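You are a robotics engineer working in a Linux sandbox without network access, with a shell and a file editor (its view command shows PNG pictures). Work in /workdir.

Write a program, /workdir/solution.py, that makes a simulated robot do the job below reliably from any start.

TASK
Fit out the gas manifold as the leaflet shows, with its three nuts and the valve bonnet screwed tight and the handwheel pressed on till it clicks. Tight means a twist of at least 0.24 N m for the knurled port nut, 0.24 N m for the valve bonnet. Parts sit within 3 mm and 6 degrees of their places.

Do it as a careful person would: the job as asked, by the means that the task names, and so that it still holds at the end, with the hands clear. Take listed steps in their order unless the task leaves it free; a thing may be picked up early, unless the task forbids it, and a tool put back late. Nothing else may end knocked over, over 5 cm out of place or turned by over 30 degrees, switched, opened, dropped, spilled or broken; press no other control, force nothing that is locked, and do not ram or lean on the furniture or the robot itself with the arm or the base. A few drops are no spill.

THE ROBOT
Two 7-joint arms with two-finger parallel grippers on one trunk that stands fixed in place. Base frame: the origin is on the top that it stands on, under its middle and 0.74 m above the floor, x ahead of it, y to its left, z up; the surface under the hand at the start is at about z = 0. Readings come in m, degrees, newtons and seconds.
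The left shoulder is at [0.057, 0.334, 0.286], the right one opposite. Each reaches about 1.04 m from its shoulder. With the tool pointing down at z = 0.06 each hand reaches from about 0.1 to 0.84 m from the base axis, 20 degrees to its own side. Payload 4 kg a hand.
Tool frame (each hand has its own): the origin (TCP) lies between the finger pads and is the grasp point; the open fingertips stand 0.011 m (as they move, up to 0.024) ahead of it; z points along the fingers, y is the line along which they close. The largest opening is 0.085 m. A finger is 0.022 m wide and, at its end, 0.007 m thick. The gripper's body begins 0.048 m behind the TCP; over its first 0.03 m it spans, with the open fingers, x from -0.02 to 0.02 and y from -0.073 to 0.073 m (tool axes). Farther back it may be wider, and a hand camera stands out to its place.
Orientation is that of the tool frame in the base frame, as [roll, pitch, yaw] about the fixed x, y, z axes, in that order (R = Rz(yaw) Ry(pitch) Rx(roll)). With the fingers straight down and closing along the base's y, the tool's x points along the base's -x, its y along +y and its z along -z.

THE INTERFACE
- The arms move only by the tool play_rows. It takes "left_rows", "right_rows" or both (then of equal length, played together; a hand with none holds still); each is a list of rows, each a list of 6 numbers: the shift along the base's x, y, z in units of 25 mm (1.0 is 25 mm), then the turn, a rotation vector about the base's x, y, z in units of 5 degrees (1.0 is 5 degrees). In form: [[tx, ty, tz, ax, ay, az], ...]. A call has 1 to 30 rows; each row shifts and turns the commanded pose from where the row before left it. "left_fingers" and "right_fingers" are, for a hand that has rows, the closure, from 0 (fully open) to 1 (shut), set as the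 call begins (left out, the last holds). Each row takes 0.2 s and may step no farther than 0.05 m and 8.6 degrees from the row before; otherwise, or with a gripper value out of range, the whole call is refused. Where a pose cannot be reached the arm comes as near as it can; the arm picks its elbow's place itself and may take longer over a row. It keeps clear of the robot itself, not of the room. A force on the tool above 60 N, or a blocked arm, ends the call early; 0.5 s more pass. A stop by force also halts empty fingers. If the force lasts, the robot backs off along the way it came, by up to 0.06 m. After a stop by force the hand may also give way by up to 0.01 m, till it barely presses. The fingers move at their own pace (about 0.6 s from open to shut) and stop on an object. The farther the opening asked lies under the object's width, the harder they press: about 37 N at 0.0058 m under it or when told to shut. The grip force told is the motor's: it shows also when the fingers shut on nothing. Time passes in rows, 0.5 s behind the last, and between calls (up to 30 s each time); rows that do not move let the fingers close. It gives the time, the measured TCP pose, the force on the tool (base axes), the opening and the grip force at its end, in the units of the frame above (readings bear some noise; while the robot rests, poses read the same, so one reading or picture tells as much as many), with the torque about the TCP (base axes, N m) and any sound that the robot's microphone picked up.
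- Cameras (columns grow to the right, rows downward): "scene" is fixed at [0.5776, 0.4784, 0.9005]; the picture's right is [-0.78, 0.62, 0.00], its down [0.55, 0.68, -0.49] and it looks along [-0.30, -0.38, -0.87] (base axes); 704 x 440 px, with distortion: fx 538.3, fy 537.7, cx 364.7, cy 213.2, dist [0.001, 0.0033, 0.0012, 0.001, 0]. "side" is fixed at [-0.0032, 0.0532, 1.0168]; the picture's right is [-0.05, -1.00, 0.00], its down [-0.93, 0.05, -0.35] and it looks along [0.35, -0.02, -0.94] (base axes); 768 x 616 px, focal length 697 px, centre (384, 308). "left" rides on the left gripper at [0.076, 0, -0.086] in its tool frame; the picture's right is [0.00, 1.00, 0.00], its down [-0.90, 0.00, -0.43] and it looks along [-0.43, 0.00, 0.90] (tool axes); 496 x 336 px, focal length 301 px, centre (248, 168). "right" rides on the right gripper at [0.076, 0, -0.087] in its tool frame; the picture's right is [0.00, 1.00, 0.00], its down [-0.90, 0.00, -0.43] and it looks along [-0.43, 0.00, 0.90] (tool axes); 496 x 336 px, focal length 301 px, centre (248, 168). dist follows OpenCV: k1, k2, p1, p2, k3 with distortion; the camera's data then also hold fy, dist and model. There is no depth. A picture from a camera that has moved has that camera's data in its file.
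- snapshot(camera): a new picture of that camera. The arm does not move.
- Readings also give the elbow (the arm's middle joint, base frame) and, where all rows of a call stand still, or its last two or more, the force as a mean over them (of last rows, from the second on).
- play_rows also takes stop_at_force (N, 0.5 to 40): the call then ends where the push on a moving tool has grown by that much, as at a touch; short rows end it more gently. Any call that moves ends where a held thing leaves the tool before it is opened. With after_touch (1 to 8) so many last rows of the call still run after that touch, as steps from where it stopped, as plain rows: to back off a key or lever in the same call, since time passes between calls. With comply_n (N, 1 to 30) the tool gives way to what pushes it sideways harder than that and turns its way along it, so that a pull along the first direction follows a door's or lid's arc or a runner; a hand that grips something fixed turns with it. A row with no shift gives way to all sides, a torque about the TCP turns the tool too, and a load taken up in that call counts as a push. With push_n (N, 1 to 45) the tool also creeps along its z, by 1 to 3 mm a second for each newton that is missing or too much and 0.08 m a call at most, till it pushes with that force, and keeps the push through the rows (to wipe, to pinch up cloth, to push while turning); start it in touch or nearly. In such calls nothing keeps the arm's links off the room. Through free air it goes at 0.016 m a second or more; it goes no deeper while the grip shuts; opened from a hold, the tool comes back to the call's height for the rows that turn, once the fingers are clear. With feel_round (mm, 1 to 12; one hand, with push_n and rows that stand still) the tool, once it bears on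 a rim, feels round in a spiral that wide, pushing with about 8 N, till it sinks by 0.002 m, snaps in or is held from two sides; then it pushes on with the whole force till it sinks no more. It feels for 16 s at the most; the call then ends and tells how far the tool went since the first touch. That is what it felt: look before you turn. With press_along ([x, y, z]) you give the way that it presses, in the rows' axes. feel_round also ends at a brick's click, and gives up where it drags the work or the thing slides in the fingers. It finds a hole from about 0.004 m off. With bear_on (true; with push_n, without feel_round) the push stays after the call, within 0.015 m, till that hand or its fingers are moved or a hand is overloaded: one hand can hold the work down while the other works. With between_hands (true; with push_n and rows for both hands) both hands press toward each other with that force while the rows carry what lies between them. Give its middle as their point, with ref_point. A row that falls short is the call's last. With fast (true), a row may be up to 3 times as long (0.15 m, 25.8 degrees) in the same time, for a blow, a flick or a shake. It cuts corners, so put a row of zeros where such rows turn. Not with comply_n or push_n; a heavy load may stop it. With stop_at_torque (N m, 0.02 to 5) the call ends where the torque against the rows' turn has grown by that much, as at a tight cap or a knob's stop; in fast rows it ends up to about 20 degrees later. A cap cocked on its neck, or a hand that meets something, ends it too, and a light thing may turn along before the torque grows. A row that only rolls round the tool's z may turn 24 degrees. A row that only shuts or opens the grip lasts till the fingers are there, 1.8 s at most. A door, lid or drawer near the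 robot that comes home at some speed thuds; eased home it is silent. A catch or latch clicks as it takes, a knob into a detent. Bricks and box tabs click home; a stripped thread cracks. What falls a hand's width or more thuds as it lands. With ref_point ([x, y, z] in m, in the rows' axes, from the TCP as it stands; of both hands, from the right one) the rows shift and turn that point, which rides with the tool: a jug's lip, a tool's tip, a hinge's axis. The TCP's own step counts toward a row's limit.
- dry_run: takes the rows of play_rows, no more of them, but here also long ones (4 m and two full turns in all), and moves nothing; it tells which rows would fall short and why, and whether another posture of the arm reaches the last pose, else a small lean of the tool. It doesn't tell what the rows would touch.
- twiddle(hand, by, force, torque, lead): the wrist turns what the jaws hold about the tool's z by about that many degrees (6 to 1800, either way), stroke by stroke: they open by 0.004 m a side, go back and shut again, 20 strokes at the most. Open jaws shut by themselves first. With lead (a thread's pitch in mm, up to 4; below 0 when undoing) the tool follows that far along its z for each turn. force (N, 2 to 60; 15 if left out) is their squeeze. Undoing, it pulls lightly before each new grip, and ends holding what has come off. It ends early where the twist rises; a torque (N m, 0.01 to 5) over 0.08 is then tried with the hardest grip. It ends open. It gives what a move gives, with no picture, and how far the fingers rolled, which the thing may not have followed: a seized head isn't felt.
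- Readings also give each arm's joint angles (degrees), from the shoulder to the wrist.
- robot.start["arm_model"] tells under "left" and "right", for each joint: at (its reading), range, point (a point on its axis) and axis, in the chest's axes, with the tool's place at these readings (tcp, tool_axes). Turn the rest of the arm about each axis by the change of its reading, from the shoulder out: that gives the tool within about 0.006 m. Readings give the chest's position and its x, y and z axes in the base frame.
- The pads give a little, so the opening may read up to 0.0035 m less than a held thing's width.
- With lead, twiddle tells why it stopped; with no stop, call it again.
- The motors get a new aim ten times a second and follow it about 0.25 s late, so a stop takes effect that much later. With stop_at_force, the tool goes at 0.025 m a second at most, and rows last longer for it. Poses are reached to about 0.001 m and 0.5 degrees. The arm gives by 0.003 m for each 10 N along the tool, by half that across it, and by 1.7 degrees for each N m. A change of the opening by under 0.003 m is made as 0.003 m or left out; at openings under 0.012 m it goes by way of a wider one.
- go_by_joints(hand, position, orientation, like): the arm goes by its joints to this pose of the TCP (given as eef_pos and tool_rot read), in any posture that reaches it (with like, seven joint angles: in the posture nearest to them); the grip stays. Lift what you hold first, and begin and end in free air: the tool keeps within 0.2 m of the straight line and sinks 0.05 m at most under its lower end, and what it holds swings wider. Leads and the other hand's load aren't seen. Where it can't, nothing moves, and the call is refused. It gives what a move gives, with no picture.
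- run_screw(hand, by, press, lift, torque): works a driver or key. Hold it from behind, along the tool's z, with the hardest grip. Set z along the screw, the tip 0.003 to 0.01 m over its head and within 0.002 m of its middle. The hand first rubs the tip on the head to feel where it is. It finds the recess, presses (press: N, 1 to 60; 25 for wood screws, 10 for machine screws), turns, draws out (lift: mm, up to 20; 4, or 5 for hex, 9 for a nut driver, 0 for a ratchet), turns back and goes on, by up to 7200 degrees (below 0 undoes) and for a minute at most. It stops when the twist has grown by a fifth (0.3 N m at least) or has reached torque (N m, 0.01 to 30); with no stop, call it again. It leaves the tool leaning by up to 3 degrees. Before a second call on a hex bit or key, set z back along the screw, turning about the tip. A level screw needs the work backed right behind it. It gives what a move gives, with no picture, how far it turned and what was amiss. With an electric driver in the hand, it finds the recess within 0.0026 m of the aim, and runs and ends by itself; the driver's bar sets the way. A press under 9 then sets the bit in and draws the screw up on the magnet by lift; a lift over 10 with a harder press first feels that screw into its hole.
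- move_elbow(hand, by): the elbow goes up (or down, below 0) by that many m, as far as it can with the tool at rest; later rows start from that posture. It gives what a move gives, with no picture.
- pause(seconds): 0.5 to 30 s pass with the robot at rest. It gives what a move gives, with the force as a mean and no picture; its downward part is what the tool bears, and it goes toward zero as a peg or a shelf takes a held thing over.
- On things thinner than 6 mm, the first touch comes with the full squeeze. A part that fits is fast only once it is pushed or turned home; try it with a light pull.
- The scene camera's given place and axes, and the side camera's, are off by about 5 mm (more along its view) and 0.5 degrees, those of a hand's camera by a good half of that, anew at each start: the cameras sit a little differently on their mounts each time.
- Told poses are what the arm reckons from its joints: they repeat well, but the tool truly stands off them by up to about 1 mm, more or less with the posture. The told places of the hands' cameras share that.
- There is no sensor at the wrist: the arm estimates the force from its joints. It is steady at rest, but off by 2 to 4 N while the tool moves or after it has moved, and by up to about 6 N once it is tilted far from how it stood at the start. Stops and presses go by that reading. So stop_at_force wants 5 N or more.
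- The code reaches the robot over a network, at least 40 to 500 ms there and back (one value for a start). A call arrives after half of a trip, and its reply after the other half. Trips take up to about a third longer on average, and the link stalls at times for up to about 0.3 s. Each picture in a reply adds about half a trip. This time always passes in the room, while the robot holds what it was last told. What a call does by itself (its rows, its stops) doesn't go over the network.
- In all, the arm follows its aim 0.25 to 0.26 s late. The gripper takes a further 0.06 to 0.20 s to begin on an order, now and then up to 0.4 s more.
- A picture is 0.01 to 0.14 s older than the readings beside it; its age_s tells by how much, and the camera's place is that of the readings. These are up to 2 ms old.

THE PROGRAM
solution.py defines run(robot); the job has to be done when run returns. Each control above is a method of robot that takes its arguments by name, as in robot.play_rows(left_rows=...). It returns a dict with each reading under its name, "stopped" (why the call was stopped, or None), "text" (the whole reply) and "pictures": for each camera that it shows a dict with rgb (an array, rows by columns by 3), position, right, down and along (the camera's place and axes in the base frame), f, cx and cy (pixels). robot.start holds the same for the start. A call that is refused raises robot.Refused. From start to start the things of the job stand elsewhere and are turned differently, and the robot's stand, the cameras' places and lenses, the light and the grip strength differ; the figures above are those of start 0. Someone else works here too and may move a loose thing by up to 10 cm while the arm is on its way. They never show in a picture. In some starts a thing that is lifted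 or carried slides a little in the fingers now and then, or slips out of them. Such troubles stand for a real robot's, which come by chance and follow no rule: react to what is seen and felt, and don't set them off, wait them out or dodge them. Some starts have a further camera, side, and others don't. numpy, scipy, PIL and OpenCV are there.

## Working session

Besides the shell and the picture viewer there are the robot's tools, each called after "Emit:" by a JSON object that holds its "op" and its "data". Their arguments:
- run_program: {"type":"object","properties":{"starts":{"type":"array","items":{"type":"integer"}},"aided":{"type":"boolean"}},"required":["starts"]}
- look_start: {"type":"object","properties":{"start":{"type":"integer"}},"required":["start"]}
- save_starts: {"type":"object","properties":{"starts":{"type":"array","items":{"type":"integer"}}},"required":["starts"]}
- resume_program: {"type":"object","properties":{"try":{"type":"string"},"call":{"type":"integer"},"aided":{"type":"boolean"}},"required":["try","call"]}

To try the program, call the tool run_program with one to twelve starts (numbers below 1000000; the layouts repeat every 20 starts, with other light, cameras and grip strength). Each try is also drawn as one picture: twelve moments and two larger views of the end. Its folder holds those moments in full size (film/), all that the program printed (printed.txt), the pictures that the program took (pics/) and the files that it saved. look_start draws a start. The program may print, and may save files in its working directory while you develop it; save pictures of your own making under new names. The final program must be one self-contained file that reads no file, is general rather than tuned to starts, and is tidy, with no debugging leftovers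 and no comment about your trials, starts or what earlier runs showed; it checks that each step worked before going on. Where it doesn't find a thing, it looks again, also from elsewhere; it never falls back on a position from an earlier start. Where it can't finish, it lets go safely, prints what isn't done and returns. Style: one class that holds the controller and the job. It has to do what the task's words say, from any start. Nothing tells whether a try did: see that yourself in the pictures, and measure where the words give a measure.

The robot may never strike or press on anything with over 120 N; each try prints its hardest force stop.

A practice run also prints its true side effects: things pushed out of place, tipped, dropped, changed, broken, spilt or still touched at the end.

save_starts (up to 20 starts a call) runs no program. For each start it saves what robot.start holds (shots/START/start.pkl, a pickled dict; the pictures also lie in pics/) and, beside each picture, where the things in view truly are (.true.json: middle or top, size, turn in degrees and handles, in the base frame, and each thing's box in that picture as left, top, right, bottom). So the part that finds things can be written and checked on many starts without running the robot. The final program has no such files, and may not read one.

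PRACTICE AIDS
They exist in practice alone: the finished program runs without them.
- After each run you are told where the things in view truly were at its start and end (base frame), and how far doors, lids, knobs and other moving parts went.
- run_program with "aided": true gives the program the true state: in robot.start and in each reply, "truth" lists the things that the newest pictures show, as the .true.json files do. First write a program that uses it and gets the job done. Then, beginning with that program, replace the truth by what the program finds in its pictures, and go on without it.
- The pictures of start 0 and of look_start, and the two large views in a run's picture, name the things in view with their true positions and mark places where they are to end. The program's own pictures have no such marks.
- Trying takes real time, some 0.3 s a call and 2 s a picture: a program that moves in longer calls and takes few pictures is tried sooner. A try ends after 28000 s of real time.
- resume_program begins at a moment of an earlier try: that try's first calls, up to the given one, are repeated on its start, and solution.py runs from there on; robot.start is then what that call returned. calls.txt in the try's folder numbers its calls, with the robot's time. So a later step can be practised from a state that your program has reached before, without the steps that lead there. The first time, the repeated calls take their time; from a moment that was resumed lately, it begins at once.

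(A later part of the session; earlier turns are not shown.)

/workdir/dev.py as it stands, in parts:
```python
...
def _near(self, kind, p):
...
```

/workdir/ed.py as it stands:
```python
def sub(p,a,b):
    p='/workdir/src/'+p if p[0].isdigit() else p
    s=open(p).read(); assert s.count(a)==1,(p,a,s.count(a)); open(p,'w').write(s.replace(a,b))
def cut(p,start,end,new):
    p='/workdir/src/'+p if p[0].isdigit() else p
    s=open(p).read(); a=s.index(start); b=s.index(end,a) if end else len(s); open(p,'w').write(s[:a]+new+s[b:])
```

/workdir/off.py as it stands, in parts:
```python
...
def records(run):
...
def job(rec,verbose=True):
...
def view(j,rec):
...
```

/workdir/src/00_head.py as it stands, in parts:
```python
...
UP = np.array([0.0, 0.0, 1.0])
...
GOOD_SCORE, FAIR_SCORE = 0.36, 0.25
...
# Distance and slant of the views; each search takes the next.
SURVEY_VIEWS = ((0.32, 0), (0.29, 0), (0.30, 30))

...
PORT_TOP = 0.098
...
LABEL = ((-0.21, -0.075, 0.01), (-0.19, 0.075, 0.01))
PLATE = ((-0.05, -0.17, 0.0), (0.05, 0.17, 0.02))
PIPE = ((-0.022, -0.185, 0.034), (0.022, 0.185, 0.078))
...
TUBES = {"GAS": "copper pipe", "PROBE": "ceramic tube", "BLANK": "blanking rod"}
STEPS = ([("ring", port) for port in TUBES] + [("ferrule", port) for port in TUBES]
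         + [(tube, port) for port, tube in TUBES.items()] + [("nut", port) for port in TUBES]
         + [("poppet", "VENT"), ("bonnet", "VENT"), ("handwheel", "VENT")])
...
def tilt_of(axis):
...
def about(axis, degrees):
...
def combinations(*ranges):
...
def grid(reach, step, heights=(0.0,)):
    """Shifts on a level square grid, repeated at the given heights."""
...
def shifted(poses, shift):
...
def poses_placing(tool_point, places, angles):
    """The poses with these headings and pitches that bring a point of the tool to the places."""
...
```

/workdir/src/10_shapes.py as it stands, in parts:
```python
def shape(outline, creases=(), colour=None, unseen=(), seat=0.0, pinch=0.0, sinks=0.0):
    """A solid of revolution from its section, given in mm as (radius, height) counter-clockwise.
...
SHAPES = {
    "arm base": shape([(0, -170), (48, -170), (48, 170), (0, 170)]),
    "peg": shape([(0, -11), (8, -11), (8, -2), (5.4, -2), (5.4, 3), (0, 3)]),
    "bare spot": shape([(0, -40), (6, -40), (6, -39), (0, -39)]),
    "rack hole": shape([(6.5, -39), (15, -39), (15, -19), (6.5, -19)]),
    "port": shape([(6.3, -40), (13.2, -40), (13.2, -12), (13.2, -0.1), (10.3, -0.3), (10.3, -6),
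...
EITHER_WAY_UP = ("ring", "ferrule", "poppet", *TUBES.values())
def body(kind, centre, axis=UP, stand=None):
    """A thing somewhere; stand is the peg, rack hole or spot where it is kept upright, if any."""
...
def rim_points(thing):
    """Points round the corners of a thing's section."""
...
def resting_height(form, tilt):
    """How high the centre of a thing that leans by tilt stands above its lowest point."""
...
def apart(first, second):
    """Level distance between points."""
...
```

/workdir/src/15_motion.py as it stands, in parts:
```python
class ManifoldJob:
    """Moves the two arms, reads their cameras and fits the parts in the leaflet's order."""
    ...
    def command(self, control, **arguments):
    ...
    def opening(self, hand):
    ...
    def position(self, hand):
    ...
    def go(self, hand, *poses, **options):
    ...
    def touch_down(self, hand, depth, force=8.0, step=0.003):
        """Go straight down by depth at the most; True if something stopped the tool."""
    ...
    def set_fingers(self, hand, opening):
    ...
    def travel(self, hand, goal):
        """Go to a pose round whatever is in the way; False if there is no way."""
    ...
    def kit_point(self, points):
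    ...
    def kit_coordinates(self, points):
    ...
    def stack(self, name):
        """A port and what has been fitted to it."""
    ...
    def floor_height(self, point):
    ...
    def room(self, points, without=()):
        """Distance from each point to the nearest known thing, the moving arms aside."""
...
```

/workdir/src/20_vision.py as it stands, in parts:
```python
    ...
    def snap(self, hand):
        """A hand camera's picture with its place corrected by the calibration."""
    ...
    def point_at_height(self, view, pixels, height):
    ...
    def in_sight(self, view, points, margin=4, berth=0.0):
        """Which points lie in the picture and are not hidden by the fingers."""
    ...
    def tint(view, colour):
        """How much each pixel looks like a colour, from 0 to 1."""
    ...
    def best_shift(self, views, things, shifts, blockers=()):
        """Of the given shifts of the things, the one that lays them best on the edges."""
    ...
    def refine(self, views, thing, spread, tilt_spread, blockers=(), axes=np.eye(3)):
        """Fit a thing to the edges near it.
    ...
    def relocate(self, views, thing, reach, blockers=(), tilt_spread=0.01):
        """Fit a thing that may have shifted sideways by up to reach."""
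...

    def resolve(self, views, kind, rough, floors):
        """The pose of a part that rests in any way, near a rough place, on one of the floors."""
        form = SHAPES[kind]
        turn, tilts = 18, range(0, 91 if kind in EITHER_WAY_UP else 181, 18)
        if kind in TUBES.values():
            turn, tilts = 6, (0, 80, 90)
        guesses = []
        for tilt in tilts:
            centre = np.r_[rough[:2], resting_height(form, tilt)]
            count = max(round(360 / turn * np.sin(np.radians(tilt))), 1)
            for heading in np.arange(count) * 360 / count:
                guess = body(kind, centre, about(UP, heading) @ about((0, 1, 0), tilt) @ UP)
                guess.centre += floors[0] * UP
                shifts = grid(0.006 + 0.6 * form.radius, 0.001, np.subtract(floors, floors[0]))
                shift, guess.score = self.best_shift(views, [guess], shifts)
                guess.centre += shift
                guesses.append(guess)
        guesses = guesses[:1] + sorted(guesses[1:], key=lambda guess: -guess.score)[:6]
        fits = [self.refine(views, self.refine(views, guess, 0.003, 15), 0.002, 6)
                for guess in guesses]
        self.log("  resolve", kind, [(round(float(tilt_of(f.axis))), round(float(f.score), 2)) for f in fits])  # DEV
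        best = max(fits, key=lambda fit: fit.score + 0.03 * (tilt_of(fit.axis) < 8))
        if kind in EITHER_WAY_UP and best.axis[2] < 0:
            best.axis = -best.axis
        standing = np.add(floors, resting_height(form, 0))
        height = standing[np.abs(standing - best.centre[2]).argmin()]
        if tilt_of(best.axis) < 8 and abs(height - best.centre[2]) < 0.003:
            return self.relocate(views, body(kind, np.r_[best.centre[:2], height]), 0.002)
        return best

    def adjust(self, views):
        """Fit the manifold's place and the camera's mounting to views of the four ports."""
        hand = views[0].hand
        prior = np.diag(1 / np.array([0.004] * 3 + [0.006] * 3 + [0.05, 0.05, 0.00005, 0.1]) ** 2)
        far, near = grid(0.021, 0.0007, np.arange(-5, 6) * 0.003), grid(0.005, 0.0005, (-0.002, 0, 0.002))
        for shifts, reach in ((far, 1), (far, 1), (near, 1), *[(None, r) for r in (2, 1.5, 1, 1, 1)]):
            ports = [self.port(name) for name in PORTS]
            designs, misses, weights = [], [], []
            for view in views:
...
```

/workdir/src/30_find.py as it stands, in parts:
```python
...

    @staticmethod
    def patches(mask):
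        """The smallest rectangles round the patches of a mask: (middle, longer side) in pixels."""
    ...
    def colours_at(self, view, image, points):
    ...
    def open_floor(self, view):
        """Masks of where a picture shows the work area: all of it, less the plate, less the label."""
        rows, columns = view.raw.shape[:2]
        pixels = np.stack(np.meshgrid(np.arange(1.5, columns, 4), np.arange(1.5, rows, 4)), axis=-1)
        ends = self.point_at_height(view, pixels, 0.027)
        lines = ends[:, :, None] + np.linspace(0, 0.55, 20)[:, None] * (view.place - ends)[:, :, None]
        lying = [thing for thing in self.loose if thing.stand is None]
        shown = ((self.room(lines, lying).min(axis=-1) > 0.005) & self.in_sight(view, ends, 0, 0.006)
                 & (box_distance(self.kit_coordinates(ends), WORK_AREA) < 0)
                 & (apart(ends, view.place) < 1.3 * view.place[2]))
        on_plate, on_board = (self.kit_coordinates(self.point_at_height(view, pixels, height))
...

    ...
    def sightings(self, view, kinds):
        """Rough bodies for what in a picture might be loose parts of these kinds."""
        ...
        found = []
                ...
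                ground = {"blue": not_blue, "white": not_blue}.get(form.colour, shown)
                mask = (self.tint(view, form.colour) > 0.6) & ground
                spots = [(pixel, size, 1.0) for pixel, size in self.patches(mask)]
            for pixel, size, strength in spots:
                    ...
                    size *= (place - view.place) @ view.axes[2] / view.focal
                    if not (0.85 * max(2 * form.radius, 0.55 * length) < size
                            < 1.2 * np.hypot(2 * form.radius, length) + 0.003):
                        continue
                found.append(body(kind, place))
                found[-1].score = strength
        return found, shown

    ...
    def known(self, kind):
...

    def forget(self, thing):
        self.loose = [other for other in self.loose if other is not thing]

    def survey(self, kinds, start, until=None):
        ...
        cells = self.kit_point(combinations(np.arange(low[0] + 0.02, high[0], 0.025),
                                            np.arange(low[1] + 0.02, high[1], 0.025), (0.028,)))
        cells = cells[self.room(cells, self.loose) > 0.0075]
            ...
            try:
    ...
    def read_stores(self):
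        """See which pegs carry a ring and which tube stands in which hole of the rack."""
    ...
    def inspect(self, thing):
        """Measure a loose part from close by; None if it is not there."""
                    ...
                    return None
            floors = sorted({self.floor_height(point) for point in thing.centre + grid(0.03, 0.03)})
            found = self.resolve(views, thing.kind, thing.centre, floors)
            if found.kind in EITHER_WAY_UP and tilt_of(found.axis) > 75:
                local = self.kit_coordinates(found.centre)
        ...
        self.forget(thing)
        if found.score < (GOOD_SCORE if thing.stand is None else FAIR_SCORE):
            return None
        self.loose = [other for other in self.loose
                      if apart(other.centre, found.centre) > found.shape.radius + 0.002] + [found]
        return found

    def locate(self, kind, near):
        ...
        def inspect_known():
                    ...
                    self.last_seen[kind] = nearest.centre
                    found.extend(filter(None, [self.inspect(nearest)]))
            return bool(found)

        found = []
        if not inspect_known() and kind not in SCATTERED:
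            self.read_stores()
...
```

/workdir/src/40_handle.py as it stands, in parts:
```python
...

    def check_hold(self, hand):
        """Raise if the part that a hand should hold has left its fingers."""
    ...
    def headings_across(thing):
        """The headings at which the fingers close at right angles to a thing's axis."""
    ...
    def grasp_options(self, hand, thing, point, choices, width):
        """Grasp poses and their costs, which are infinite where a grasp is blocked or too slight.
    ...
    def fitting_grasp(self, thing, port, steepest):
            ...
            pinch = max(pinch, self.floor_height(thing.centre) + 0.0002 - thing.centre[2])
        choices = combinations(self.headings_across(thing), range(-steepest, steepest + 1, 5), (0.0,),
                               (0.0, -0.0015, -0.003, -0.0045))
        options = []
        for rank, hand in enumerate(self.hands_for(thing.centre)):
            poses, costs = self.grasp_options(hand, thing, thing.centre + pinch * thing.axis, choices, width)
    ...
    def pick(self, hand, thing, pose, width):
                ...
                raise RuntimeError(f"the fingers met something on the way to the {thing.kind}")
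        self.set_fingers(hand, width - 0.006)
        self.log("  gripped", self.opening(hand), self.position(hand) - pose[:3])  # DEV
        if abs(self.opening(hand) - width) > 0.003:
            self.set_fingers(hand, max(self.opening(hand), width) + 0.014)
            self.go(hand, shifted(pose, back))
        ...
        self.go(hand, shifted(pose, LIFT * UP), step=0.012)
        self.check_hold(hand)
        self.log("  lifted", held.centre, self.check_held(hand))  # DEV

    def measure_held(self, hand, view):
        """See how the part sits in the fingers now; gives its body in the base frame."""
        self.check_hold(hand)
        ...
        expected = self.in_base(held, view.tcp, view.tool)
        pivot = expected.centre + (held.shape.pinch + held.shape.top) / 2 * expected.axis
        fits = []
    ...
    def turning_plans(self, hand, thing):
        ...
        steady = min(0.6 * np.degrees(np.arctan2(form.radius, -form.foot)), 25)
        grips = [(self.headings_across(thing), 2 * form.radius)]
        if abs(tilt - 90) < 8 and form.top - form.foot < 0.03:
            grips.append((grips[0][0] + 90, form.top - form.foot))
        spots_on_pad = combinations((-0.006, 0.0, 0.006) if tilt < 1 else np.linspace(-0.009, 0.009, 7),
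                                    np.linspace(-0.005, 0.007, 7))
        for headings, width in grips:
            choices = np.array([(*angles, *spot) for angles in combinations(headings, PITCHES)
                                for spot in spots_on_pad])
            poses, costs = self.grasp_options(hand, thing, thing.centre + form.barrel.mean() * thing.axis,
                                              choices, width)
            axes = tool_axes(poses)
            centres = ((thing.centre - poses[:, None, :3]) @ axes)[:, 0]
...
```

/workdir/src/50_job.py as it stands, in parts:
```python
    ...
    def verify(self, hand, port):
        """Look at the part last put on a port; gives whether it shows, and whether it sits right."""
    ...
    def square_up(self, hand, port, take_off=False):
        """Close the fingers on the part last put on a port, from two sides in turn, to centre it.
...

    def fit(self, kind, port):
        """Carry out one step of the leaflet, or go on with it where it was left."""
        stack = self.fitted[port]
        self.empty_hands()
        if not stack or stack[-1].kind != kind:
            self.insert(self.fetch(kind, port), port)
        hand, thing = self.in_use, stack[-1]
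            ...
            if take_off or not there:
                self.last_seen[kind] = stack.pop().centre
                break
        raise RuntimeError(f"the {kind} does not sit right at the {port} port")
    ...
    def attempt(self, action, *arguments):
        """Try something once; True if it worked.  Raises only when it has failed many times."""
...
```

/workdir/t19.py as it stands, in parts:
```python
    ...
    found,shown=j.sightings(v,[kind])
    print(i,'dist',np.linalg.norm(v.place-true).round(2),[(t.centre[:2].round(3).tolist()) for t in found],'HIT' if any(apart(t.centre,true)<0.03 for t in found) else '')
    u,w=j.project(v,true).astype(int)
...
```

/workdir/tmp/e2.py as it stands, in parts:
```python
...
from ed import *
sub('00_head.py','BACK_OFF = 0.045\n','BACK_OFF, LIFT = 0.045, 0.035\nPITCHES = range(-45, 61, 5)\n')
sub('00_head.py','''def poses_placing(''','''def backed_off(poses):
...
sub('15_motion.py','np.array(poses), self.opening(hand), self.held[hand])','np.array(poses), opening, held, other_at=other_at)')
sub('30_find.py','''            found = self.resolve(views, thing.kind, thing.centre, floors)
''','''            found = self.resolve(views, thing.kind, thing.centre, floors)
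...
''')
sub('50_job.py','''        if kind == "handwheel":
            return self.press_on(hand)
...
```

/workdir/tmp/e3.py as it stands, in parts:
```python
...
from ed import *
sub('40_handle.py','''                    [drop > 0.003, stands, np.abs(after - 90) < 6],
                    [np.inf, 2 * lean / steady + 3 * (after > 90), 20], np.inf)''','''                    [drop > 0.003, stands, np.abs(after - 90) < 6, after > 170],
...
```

```bash
cd /workdir; cp -r src tmp/src_before_023; python - <<'E'
from ed import *
sub('00_head.py','PLATE = ((-0.05, -0.17, 0.0), (0.05, 0.17, 0.02))','PLATE = ((-0.05, -0.17, 0.0), (0.05, 0.17, 0.022))')
sub('00_head.py','SURVEY_VIEWS = ((0.32, 0), (0.29, 0), (0.30, 30))','SURVEY_VIEWS = ((0.32, 0), (0.25, 0), (0.24, 30))')
sub('30_find.py','ends = self.point_at_height(view, pixels, 0.027)','ends = self.point_at_height(view, pixels, 0.029)')
sub('30_find.py','(0.028,)))','(0.03,)))')
sub('30_find.py','''                mask = (self.tint(view, form.colour) > 0.6) & ground
''','''                mask = ((self.tint(view, form.colour) > 0.6) & ground).astype(np.uint8)
                if form.colour in ("black", "white"):  # thin strips are edges in light or shade
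                    thin = round(1.3 * form.radius * view.focal / view.place[2])
                    mask = cv2.morphologyEx(mask, cv2.MORPH_OPEN, cv2.getStructuringElement(
                        cv2.MORPH_ELLIPSE, (thin, thin)))
''')
sub('30_find.py','''                    if not (0.85 * max(2 * form.radius, 0.55 * length) < size
                            < 1.2 * np.hypot(2 * form.radius, length) + 0.003):
''','''                    if not 1.7 * form.radius < size < 1.2 * np.hypot(2 * form.radius, length) + 0.003:
''')
E
cat > t20.py <<'E'
from off import *
run,kind=sys.argv[1],sys.argv[2]; lo,hi=map(int,sys.argv[3].split('-'))
R=records(run); n=0; P=[]
for i in range(lo,hi+1):
    j=job(R[i-1],False); j.to_do=lambda:STEPS; v=view(j,R[i-1])
    if v.place[2]<0.26: continue
    n+=1; found,shown=j.sightings(v,[kind]); P+=[j.kit_coordinates(t.centre)[:2] for t in found]
print(kind,n,'views',len(P),'sightings',np.round(sorted(map(tuple,P)),2).tolist())
E
python t20.py 022_start35 "blanking rod" 82-330; python t20.py 022_start35 "ceramic tube" 82-330;  python t20.py 022_start35 "copper pipe" 82-330; python t19.py 022_start32 "blanking rod" "(0.406,0.215,0.049)" 97-126 tmp/b.png
```

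```text
blanking rod 23 views 77 sightings [[-0.3, -0.28], [-0.3, 0.4], [-0.3, -0.31], [-0.29, 0.35], [-0.29, -0.25], [-0.29, -0.26], [-0.29, -0.29], [-0.24, -0.18], [-0.24, -0.1], [-0.22, -0.16], [-0.22, -0.19], [-0.22, -0.09], [-0.21, -0.16], [-0.21, -0.07], [-0.21, -0.19], [-0.21, -0.18], [-0.21, -0.18], [-0.21, -0.15], [-0.21, -0.11], [-0.21, -0.09], [-0.21, -0.08], [-0.21, -0.1], [-0.21, -0.09], [-0.2, -0.19], [-0.2, -0.11], [-0.13, 0.39], [-0.13, 0.38], [-0.13, -0.02], [-0.12, -0.02], [-0.12, -0.03], [-0.12, -0.02], [-0.12, -0.02], [-0.12, 0.0], [-0.11, -0.01], [-0.1, -0.01], [-0.1, -0.03], [-0.1, -0.01], [-0.09, 0.38], [-0.07, 0.4], [-0.05, -0.22], [-0.05, -0.23], [-0.04, -0.24], [-0.03, 0.39], [-0.02, 0.4], [0.0, 0.39], [0.03, 0.38], [0.04, 0.18], [0.04, 0.39], [0.05, -0.06], [0.05, 0.05], [0.05, 0.13], [0.05, 0.02], [0.06, -0.1], [0.09, 0.45], [0.1, 0.04], [0.11, -0.07], [0.11, -0.11], [0.11, -0.02], [0.11, 0.07], [0.11, 0.0], [0.11, 0.06], [0.12, 0.2], [0.12, 0.2], [0.12, 0.07], [0.12, 0.02], [0.12, 0.13], [0.12, 0.24], [0.12, -0.06], [0.12, 0.12], [0.12, 0.21], [0.13, -0.22], [0.13, 0.18], [0.13, -0.36], [0.13, 0.22], [0.17, 0.25], [0.18, 0.23], [0.23, 0.24]]
ceramic tube 23 views 89 sightings [[-0.3, 0.07], [-0.29, -0.14], [-0.24, -0.18], [-0.24, -0.19], [-0.24, -0.18], [-0.24, -0.18], [-0.24, -0.19], [-0.24, -0.09], [-0.24, -0.1], [-0.24, -0.1], [-0.24, -0.11], [-0.23, -0.2], [-0.23, -0.09], [-0.23, -0.09], [-0.23, -0.09], [-0.2, -0.38], [-0.2, -0.35], [-0.19, 0.33], [-0.19, 0.38], [-0.19, 0.38], [-0.18, -0.37], [-0.13, -0.03], [-0.13, -0.02], [-0.13, -0.01], [-0.13, -0.02], [-0.13, -0.02], [-0.12, -0.03], [-0.12, -0.02], [-0.12, -0.03], [-0.12, -0.02], [-0.08, 0.0], [-0.08, -0.02], [-0.08, -0.02], [-0.07, -0.01], [-0.07, -0.01], [-0.07, -0.02], [-0.06, 0.23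], [-0.06, 0.28], [-0.06, 0.34], [-0.06, 0.34], [-0.06, 0.33], [-0.06, 0.23], [-0.06, 0.22], [-0.06, 0.28], [-0.05, 0.37], [-0.05, 0.34], [-0.05, 0.34], [-0.05, 0.23], [-0.05, 0.29], [-0.05, 0.34], [-0.05, 0.23], [-0.05, 0.28], [-0.05, 0.28], [-0.04, -0.23], [-0.03, -0.24], [0.06, -0.15], [0.06, -0.01], [0.07, -0.38], [0.08, -0.07], [0.08, 0.07], [0.08, 0.05], [0.08, 0.14], [0.09, 0.37], [0.09, 0.06], [0.09, 0.06], [0.09, 0.26], [0.09, 0.36], [0.1, 0.37], [0.1, 0.36], [0.11, 0.24], [0.11, -0.35], [0.12, -0.34], [0.12, -0.12], [0.12, 0.09], [0.12, -0.02], [0.12, -0.16], [0.12, -0.04], [0.13, -0.19], [0.13, 0.08], [0.13, 0.07], [0.13, 0.19], [0.13, -0.2], [0.13, 0.19], [0.13, 0.11], [0.13, 0.19], [0.13, 0.13], [0.13, 0.17], [0.14, -0.22], [0.19, -0.23]]
copper pipe 23 views 0 sightings []
97 dist 0.3 [[0.409, 0.227]] HIT
98 dist 0.33 [[0.406, 0.224], [0.59, 0.257], [0.613, 0.257]] HIT
100 dist 0.28 [[0.469, 0.07], [0.449, 0.205], [0.47, 0.145], [0.537, 0.317], [0.472, 0.407]] 
103 dist 0.18 [[0.452, 0.206]] 
104 dist 0.19 [[0.444, 0.222], [0.484, 0.331]] 
105 dist 0.18 [[0.417, 0.227]] HIT
106 dist 0.34 [[0.387, 0.21], [0.406, 0.222], [0.448, 0.419], [0.39, 0.418], [0.35, 0.419], [0.316, 0.418], [0.119, 0.321], [0.123, 0.344]] HIT
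107 dist 0.18 [[0.533, 0.252], [0.53, 0.274]] 
108 dist 0.19 [[0.453, 0.208], [0.535, 0.194], [0.445, 0.22], [0.538, 0.239]] 
109 dist 0.18 [[0.42, 0.225], [0.54, 0.251], [0.536, 0.287]] HIT
119 dist 0.18 [[0.451, 0.205], [0.53, 0.104]] 
120 dist 0.18 [[0.424, 0.225], [0.529, 0.257]] HIT
121 dist 0.18 [[0.454, 0.206], [0.527, 0.204], [0.527, 0.226]] 
122 dist 0.17 [[0.416, 0.222]] HIT
123 dist 0.18 [[0.424, 0.226], [0.538, 0.253], [0.533, 0.289]] HIT
124 dist 0.19 [[0.531, 0.042], [0.531, 0.087], [0.531, 0.136]] 
125 dist 0.17 [[0.424, 0.225]] HIT
126 dist 0.22 [[0.54, 0.091], [0.54, 0.064]] 
```

```bash
cd /workdir; python - <<'E'
from ed import *
cut('20_vision.py','    def resolve(self','    def adjust(','''    def resolve(self, views, kind, rough):
        """The pose of a part that stands, lies or leans near a rough place."""
        form = SHAPES[kind]
        floors = np.unique([self.floor_height(point) for point in rough + grid(0.03, 0.03)])
        shifts = grid(0.006 + 0.6 * form.radius, 0.001, floors - floors[0])
        turn, tilts, places = 18, range(18, 91 if kind in EITHER_WAY_UP else 181, 18), [rough]
        if kind in TUBES.values():
            turn, tilts, places = 6, (78, 90), rough + grid(0.03, 0.015)

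        def guess(place, tilt, heading):
            thing = body(kind, np.r_[place[:2], floors[0] + resting_height(form, tilt)],
                         about(UP, heading) @ about((0, 1, 0), tilt) @ UP)
            shift, thing.score = self.best_shift(views, [thing], shifts)
            thing.centre += shift
            return thing

        upright = [guess(place, 0, 0) for place in places]
        tilted = [guess(rough, tilt, heading) for tilt in tilts for heading in np.linspace(
            0, 360, max(round(360 / turn * np.sin(np.radians(tilt))), 1), endpoint=False)]
        fits = [self.refine(views, self.refine(views, thing, 0.003, 15), 0.002, 6)
                for things, count in ((upright, 2), (tilted, 6))
                for thing in sorted(things, key=lambda thing: -thing.score)[:count]]
        for fit in fits:
            fit.score *= self.room(rim_points(fit), self.loose).min() > -0.004
        self.log("  resolve", kind, [(round(float(tilt_of(f.axis))), round(float(f.score), 2)) for f in fits])  # DEV
        best = max(fits, key=lambda fit: fit.score + 0.03 * (tilt_of(fit.axis) < 8))
        if kind in EITHER_WAY_UP and best.axis[2] < 0:
            best.axis = -best.axis
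        standing = floors + resting_height(form, 0)
        height = standing[np.abs(standing - best.centre[2]).argmin()]
        if best.score and tilt_of(best.axis) < 8 and abs(height - best.centre[2]) < 0.003:
            return self.relocate(views, body(kind, np.r_[best.centre[:2], height]), 0.002)
        return best

''')
sub('30_find.py','''            floors = sorted({self.floor_height(point) for point in thing.centre + grid(0.03, 0.03)})
            found = self.resolve(views, thing.kind, thing.centre, floors)
''','''            found = self.resolve(views, thing.kind, thing.centre)
''')
sub('30_find.py','''                found.append(body(kind, place))
                found[-1].score = strength
''','''                if kind in TUBES.values():  # shadows and highlights have their colours too
                    fit = self.resolve([view], kind, place)
                    place, strength = fit.centre, fit.score
                if strength > FAIR_SCORE:
                    found.append(body(kind, place))
                    found[-1].score = strength
''')
E
sed -i 's/P+=\[j.kit_coordinates(t.centre)\[:2\] for t in found\]/P+=[np.r_[j.kit_coordinates(t.centre),t.score] for t in found]/' t20.py
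sed -i 's/\[(t.centre\[:2\].round(3).tolist()) for t in found\]/[(t.centre.round(3).tolist(),round(float(t.score),2)) for t in found]/' t19.py
(time python t20.py 022_start35 "blanking rod" 82-330) > tmp/o1 2>&1 & (time python t19.py 022_start32 "blanking rod" "(0.406,0.215,0.049)" 97-126 tmp/b.png) 2>&1 | grep -v "^$\|user\|sys"; wait; cat tmp/o1;  python t20.py 022_start35 "ceramic tube" 82-330
```

```text
97 dist 0.3 [([0.405, 0.212, 0.049], 0.71)] HIT
98 dist 0.33 [([0.405, 0.213, 0.049], 0.58), ([0.59, 0.253, 0.015], 0.28), ([0.611, 0.252, 0.014], 0.31)] HIT
100 dist 0.28 [([0.469, 0.04, 0.061], 0.48), ([0.404, 0.215, 0.049], 0.74), ([0.47, 0.14, 0.024], 0.32), ([0.535, 0.326, 0.048], 0.56), ([0.477, 0.404, 0.005], 0.35)] HIT
103 dist 0.18 [] 
104 dist 0.19 [([0.402, 0.213, 0.046], 0.67)] HIT
105 dist 0.18 [([0.405, 0.214, 0.049], 0.49)] HIT
106 dist 0.34 [([0.405, 0.213, 0.049], 0.42), ([0.405, 0.213, 0.049], 0.42), ([0.451, 0.423, 0.016], 0.36), ([0.394, 0.421, 0.025], 0.37), ([0.361, 0.424, 0.014], 0.36), ([0.313, 0.424, 0.014], 0.37)] HIT
107 dist 0.18 [([0.538, 0.246, 0.049], 0.47), ([0.538, 0.246, 0.049], 0.47)] 
108 dist 0.19 [([0.421, 0.22, 0.049], 0.28), ([0.538, 0.203, 0.026], 0.44), ([0.403, 0.214, 0.049], 0.6)] HIT
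109 dist 0.18 [([0.405, 0.213, 0.049], 0.49), ([0.542, 0.249, 0.007], 0.44), ([0.532, 0.29, 0.024], 0.44)] HIT
119 dist 0.18 [([0.537, 0.106, 0.017], 0.42)] 
120 dist 0.18 [([0.404, 0.212, 0.045], 0.51), ([0.537, 0.246, 0.016], 0.45)] HIT
121 dist 0.18 [([0.532, 0.197, 0.025], 0.49), ([0.537, 0.234, 0.015], 0.45)] 
122 dist 0.17 [([0.405, 0.215, 0.049], 0.42)] HIT
123 dist 0.18 [([0.405, 0.214, 0.049], 0.47), ([0.542, 0.256, 0.007], 0.43), ([0.537, 0.286, 0.015], 0.43)] HIT
124 dist 0.19 [([0.529, 0.023, 0.047], 0.57), ([0.559, 0.064, 0.039], 0.32), ([0.537, 0.142, 0.017], 0.51)] 
125 dist 0.17 [([0.405, 0.214, 0.049], 0.47)] HIT
126 dist 0.22 [([0.54, 0.094, 0.016], 0.51)] 
real	0m34.804s
blanking rod 23 views 58 sightings [[-0.31, -0.28, 0.04, 0.26], [-0.31, 0.37, 0.04, 0.33], [-0.25, -0.19, 0.05, 0.38], [-0.25, -0.19, 0.05, 0.45], [-0.25, -0.1, 0.05, 0.49], [-0.25, -0.1, 0.05, 0.51], [-0.22, -0.14, 0.01, 0.29], [-0.22, -0.21, 0.05, 0.39], [-0.21, -0.1, 0.05, 0.26], [-0.21, -0.07, 0.01, 0.29], [-0.21, -0.12, 0.01, 0.32], [-0.21, -0.08, 0.02, 0.33], [-0.21, -0.1, 0.02, 0.36], [-0.21, -0.18, 0.02, 0.28], [-0.21, -0.17, 0.05, 0.44], [-0.21, -0.09, 0.02, 0.26], [-0.21, -0.16, 0.02, 0.41], [-0.13, 0.39, 0.02, 0.38], [-0.13, -0.01, 0.05, 0.29], [-0.13, -0.01, 0.05, 0.29], [-0.13, -0.03, 0.05, 0.27], [-0.13, -0.03, 0.05, 0.27], [-0.13, 0.4, 0.01, 0.45], [-0.13, -0.03, 0.05, 0.31], [-0.13, -0.03, 0.05, 0.31], [-0.12, -0.01, 0.05, 0.56], [-0.09, 0.39, 0.03, 0.35], [-0.07, 0.4, 0.01, 0.41], [-0.06, -0.01, 0.05, 0.36], [-0.05, -0.23, 0.05, 0.36], [-0.03, 0.39, 0.02, 0.34], [-0.02, 0.4, 0.02, 0.39], [-0.01, 0.39, 0.02, 0.4], [0.03, 0.39, 0.01, 0.33], [0.05, 0.39, 0.02, 0.46], [0.05, -0.06, 0.04, 0.34], [0.06, -0.09, 0.02, 0.35], [0.06, 0.04, 0.02, 0.29], [0.06, 0.01, 0.05, 0.35],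 [0.1, 0.04, 0.01, 0.46], [0.12, 0.01, 0.03, 0.41], [0.12, -0.03, 0.02, 0.42], [0.12, -0.1, 0.02, 0.47], [0.12, -0.08, 0.02, 0.42], [0.12, 0.07, 0.02, 0.45], [0.12, 0.21, 0.03, 0.44], [0.12, 0.06, 0.02, 0.5], [0.12, -0.21, 0.04, 0.29], [0.12, 0.23, 0.02, 0.42], [0.12, 0.03, 0.02, 0.38], [0.12, 0.07, 0.02, 0.37], [0.13, 0.11, 0.04, 0.43], [0.13, -0.04, 0.04, 0.45], [0.13, 0.18, 0.01, 0.43], [0.13, 0.2, 0.04, 0.27], [0.14, 0.2, 0.04, 0.36], [0.14, 0.2, 0.04, 0.35], [0.19, 0.21, 0.04, 0.29]]

real	0m47.778s
user	0m47.253s
sys	0m0.331s
ceramic tube 23 views 87 sightings [[-0.29, -0.14, 0.01, 0.52], [-0.27, -0.08, 0.04, 0.78], [-0.26, -0.19, 0.04, 0.42], [-0.26, -0.2, 0.04, 0.63], [-0.25, -0.1, 0.05, 0.67], [-0.25, -0.19, 0.01, 0.51], [-0.25, -0.17, 0.02, 0.62], [-0.25, -0.11, 0.02, 0.52], [-0.25, -0.09, 0.02, 0.77], [-0.24, -0.2, 0.02, 0.49], [-0.24, -0.09, 0.04, 0.25], [-0.24, -0.11, 0.05, 0.55], [-0.23, -0.19, 0.04, 0.83], [-0.22, -0.36, 0.05, 0.29], [-0.2, -0.36, 0.05, 0.36], [-0.2, -0.1, 0.04, 0.33], [-0.2, -0.35, 0.01, 0.32], [-0.2, 0.33, 0.02, 0.28], [-0.19, 0.4, 0.05, 0.39], [-0.19, 0.39, 0.01, 0.28], [-0.14, -0.01, 0.05, 0.49], [-0.13, -0.03, 0.02, 0.3], [-0.12, -0.01, 0.02, 0.36], [-0.12, -0.01, 0.05, 0.58], [-0.12, -0.01, 0.05, 0.48], [-0.12, -0.05, 0.05, 0.8], [-0.11, -0.03, 0.06, 0.39], [-0.11, -0.02, 0.05, 0.42], [-0.11, -0.02, 0.05, 0.35], [-0.11, 0.0, 0.05, 0.99], [-0.09, 0.31, 0.05, 0.31], [-0.09, 0.31, 0.05, 0.3], [-0.09, 0.23, 0.05, 0.32], [-0.08, 0.34, 0.05, 0.62], [-0.07, 0.37, 0.05, 0.6], [-0.07, -0.02, 0.02, 0.49], [-0.06, 0.21, 0.05, 0.32], [-0.06, 0.3, 0.05, 0.28], [-0.06, 0.3, 0.05, 0.27], [-0.06, -0.06, 0.05, 0.4], [-0.06, 0.23, 0.05, 0.77], [-0.05, 0.35, 0.02, 0.43], [-0.05, -0.23, 0.05, 0.49], [-0.04, -0.02, 0.06, 0.54], [-0.04, 0.25, 0.05, 0.3],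 [-0.04, 0.29, 0.05, 0.43], [-0.04, 0.23, 0.05, 0.33], [-0.04, 0.27, 0.05, 0.34], [-0.04, 0.31, 0.05, 0.26], [-0.04, -0.06, 0.06, 0.64], [-0.04, 0.27, 0.05, 0.32], [-0.04, 0.31, 0.05, 0.28], [-0.02, -0.23, 0.05, 0.82], [0.06, -0.02, 0.02, 0.43], [0.08, 0.39, 0.04, 0.52], [0.08, 0.21, 0.05, 0.56], [0.08, 0.38, 0.03, 0.57], [0.08, 0.06, 0.04, 0.42], [0.08, 0.37, 0.03, 0.4], [0.09, -0.18, 0.05, 0.37], [0.09, 0.29, 0.05, 0.9], [0.1, 0.37, 0.02, 0.3], [0.1, -0.37, 0.04, 0.3], [0.1, -0.08, 0.05, 0.26], [0.11, -0.34, 0.02, 0.42], [0.11, 0.02, 0.05, 0.3], [0.11, 0.14, 0.04, 0.76], [0.11, 0.1, 0.02, 0.8], [0.12, -0.17, 0.03, 0.72], [0.12, -0.13, 0.02, 0.79], [0.12, -0.04, 0.02, 0.48], [0.12, -0.36, 0.04, 0.36], [0.12, 0.19, 0.02, 0.53], [0.12, 0.07, 0.02, 0.56], [0.12, 0.19, 0.02, 0.5], [0.12, 0.1, 0.03, 0.55], [0.12, -0.19, 0.02, 0.61], [0.12, -0.16, 0.02, 0.52], [0.12, 0.03, 0.05, 0.53], [0.12, 0.13, 0.04, 0.45], [0.12, -0.03, 0.01, 0.69], [0.12, 0.07, 0.01, 0.71], [0.13, 0.1, 0.05, 0.27], [0.13, 0.1, 0.05, 0.25], [0.13, 0.2, 0.01, 0.46], [0.16, -0.22, 0.04, 0.7], [0.19, -0.22, 0.04, 0.82]]
```

```bash
cd /workdir; python - <<'E'
import glob,re,numpy as np
rows=[]
for f in sorted(glob.glob('runs/02[0-2]*/log.txt')):
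    L=[l for l in open(f) if ' stored ' in l and 'copper' in l][:3]
    M=np.array([[float(x) for x in re.findall(r"': ([\d.e-]+)",l)] for l in L])
    if len(M)<3: continue
    c=M[:,0].argmax(); r=M[:,2].argmax(); w=3-c-r
    rows.append(np.r_[M[c],M[w],M[r]])
rows=np.array(rows); np.set_printoptions(precision=2,suppress=True)
print(len(rows)); print('min',rows.min(0).reshape(3,3)); print('max',rows.max(0).reshape(3,3)); print(np.sort(rows[:,4])); print(np.sort(rows[:,8]))
E
cat > t21.py <<'E'
from off import *
import re
out=[]
for f in sorted(glob.glob('runs/02[0-2]*/log.txt')):
    run=f.split('/')[1]
    ps=[int(l.split()[1][1:]) for l in open(f) if 'inspected ceramic' in l and '0.0489]' in l]
    if not ps: continue
    R=records(run)
    for p in ps:
        j=job(R[p-1],False); v=view(j,R[p-1]); t=min(j.known('ceramic tube'),key=lambda t:apart(t.centre,v.place))
        out.append(round(float(max(j.relocate([v],t,0.003,[t.stand]).score for t in j.known('ceramic tube'))),2))
print(sorted(out))
E
python t21.py
```

```text
26
min [[0.51 0.   0.  ]
 [0.   0.76 0.  ]
 [0.   0.   0.27]]
max [[0.92 0.   0.23]
 [0.   0.93 0.09]
 [0.   0.01 0.62]]
[0.76 0.76 0.82 0.84 0.86 0.87 0.88 0.88 0.88 0.88 0.88 0.89 0.89 0.89
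 0.89 0.9  0.9  0.9  0.91 0.91 0.92 0.92 0.92 0.92 0.92 0.93]
[0.27 0.49 0.5  0.51 0.51 0.51 0.51 0.51 0.51 0.52 0.52 0.52 0.52 0.53
 0.55 0.55 0.55 0.56 0.56 0.56 0.57 0.57 0.58 0.61 0.62 0.62]
[0.3, 0.5, 0.61, 0.66, 0.66, 0.67, 0.67, 0.68, 0.68, 0.69, 0.7, 0.7, 0.71, 0.72, 0.73, 0.73, 0.74, 0.76, 0.79, 0.79]
```

```bash
cd /workdir; python - <<'E'
from ed import *
sub('30_find.py','''                if kind in TUBES.values():  # shadows and highlights have their colours too
                    fit = self.resolve([view], kind, place)
                    place, strength = fit.centre, fit.score
                if strength > FAIR_SCORE:
                    found.append(body(kind, place))
                    found[-1].score = strength
''','''                found.append(body(kind, place))
                found[-1].score = strength
''')
sub('30_find.py','''        if found.score < (GOOD_SCORE if thing.stand is None else FAIR_SCORE):
            return None
        self.loose = [other for other in self.loose
                      if apart(other.centre, found.centre) > found.shape.radius + 0.002] + [found]
        return found
''','''        needed = GOOD_SCORE if thing.stand is None else FAIR_SCORE
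        if found.score < needed + 0.15 * (found.shape.colour == "white"):  # white takes any edge
            return None
        doubles = self.known(found.kind) if found.kind in TUBES.values() else []
        for other in self.loose:
            if apart(other.centre, found.centre) < found.shape.radius + 0.002:
                doubles.append(other)
        self.forget(*doubles)
        self.loose.append(found)
        return found
''')
sub('30_find.py','''    def forget(self, thing):
        self.loose = [other for other in self.loose if other is not thing]
''','''    def forget(self, *things):
        self.loose = [other for other in self.loose if not any(other is thing for thing in things)]
''')
sub('30_find.py','''                    found.extend(filter(None, [self.inspect(nearest)]))
''','''                    try:
                        found.extend(filter(None, [self.inspect(nearest)]))
                    finally:
                        self.forget(nearest)
''')
# holding
cut('40_handle.py','    def check_hold','    @staticmethod\n    def in_tool','''    def check_hold(self, hand, shows=True):
        """Raise if the part that a hand should hold has left its fingers."""
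        held = self.held[hand]
        if held is not None and (abs(self.opening(hand) - held.width) > 0.003 or not shows):
            self.held[hand] = None
            self.last_seen[held.kind] = self.position(hand)
            self.log("LOST", held.kind, self.position(hand), self.opening(hand))  # DEV
            raise RuntimeError(f"the {held.kind} is not in the fingers")

''')
sub('40_handle.py','''        self.set_fingers(hand, width - 0.006)
        self.log("  gripped", self.opening(hand), self.position(hand) - pose[:3])  # DEV
        if abs(self.opening(hand) - width) > 0.003:
''','''        soft = thing.kind == "ring" and thing.stand is None  # only its peg keeps a ring round
        if soft and self.touch_down(hand, 0.003, 6.0, 0.001):
            self.go(hand, shifted(self.aim[hand], 0.001 * UP))
        self.set_fingers(hand, width - (0.005 if soft else 0.006))
        self.log("  gripped", self.opening(hand), self.position(hand) - pose[:3], self.reading[hand + "_grip_force"])  # DEV
        if not -0.003 - 0.004 * soft < self.opening(hand) - width < 0.003:
''')
sub('40_handle.py','''        self.check_hold(hand)
        self.log("  lifted", held.centre, self.check_held(hand))  # DEV
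''','''        self.check_hold(hand)
        if soft:
            self.measure_held(hand, self.snap(hand))
        self.log("  lifted", held.centre, self.check_held(hand))  # DEV
''')
sub('40_handle.py','''        pivot = expected.centre''','''        if held.kind == "ring" and held.width < 2 * held.shape.radius - 0.002:  # squashed out of shape
            green = self.colours_at(view, self.tint(view, "green"), expected.centre + grid(0.008, 0.001))
            self.log("  green", (green > 0.6).mean(), self.check_held(hand))  # DEV
            self.check_hold(hand, (green > 0.6).mean() > 0.03)
            return expected
        pivot = expected.centre''')
sub('40_handle.py','''        choices = combinations(self.headings_across(thing), range(-steepest, steepest + 1, 5), (0.0,),
                               (0.0, -0.0015, -0.003, -0.0045))
''','''        choices = combinations(self.headings_across(thing), range(-steepest, steepest + 1, 5),
                               (0.0, -0.006, 0.006) if steepest > 20 else (0.0,),
                               (0.0, -0.0015, -0.003, -0.0045))
''')
sub('40_handle.py','''        grips = [(self.headings_across(thing), 2 * form.radius)]
        if abs(tilt - 90) < 8 and form.top - form.foot < 0.03:
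            grips.append((grips[0][0] + 90, form.top - form.foot))
''','''        across = self.headings_across(thing)
        grips = [(across, 2 * form.radius, form.barrel.mean())]
        if thing.kind in TUBES.values():
            grips += [(across, 2 * form.radius, along) for along in (-0.025, 0.025)]
        if abs(tilt - 90) < 8 and thing.kind != "bonnet":
            grips.append((across + 90, form.top - form.foot, form.barrel.mean()))
''')
sub('40_handle.py','''        for headings, width in grips:
''','''        for headings, width, along in grips:
''')
sub('40_handle.py','''            poses, costs = self.grasp_options(hand, thing, thing.centre + form.barrel.mean() * thing.axis,
                                              choices, width)
''','''            poses, costs = self.grasp_options(hand, thing, thing.centre + along * thing.axis,
                                              choices, width)
''')
sub('50_job.py','''    def fit(self, kind, port):
''','''    def fell_into_place(self, kind, port):
        """Whether a part that slipped from the fingers over its port has dropped onto it."""
        seat, lost = self.port(port).centre, self.last_seen.get(kind, np.zeros(3))
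        if lost[2] < PORT_TOP or apart(lost, seat) > 0.04:
            return False
        self.last_seen[kind] = lost * (1, 1, 0)
        self.fitted[port].append(body(kind, np.r_[seat[:2], SHAPES[kind].rest]))
        there = False
        try:
            there = self.square_up(self.in_use, port)
            if kind == "ring":
                there = self.verify(self.in_use, port)[0]
        finally:
            if not there:
                self.fitted[port].pop()
        self.log("fell into place", there)  # DEV
        return there

    def fit(self, kind, port):
''')
sub('50_job.py','''        if not stack or stack[-1].kind != kind:
            self.insert''','''        if not (stack and stack[-1].kind == kind or self.fell_into_place(kind, port)):
            self.insert''')
sub('50_job.py','''                self.last_seen[kind] = stack.pop().centre
''','''                self.last_seen[kind] = stack.pop().centre * (1, 1, 0)
''')
E
cat > x6.py <<'E'

# stress test: drop rings and tubes again and again; tube sightings come from the truth
_plain_sightings = ManifoldJob.sightings
def _sightings(self, view, kinds):
    tubes = [k for k in kinds if k in TUBES.values()] if _TRUE_TUBES else []
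    found, shown = _plain_sightings(self, view, [k for k in kinds if k not in tubes])
    for kind in tubes:
        t = _near(self, kind, view.place)
        if t is not None and self.in_sight(view, np.array([t['centre']]), 10)[0]:
            found.append(body(kind, np.array(t['centre']) + (0.003, -0.003, 0))); found[-1].score = 1.0
    return found, shown
ManifoldJob.sightings = _sightings
_TRUE_TUBES = True
def _stress(self):
    rng = np.random.default_rng(int(self.robot.start['pictures']['left']['rgb'].sum() % 100000))
    for action in (self.prepare, self.take_inventory):
        while not self.attempt(action): continue
    for kind, port in [('ring', 'GAS'), *((t, p) for p, t in TUBES.items())]:
        for cycle in range(4):
            self.log('STEP', kind, cycle)
            self.failures.clear()
            for k in range(3):
                if self.attempt(self.fetch, kind, port): break
            else:
                self.log('RESULT failed', kind, cycle); break
            hand = self.in_use
            self.measure_held(hand, self.snap(hand)) if not (kind == 'ring' and cycle) else None
            self.log('RESULT got', kind, cycle, 'tries', k + 1, self.check_held(hand))
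            held = self.held[hand]
            for _ in range(30):
                place = self.kit_point((rng.uniform(-0.12, 0.08), rng.uniform(0.0, 0.33), rng.uniform(0.06, 0.16) - held.shape.foot * 0.7))
                if self.travel(hand, poses_placing(held.centre, place, np.r_[self.aim[hand][3], self.aim[hand][4]])): break
            if cycle == 3:
                self.attempt(self.empty_hands); break
            self.set_fingers(hand, held.width + 0.012)
            self.command('pause', seconds=1.0)
            self.held[hand] = None; self.last_seen[kind] = self.position(hand)
            if kind == 'ring': self.forget(*self.known('ring')); self.read_stores = lambda: None
            self.log('INJECT drop', kind, self.kit_coordinates(self.position(hand)))
        if kind == 'ring':
            del self.read_stores; self.read_stores()
ManifoldJob.run = _stress
E
python build.py x6.py
```

```text
1886 lines
```

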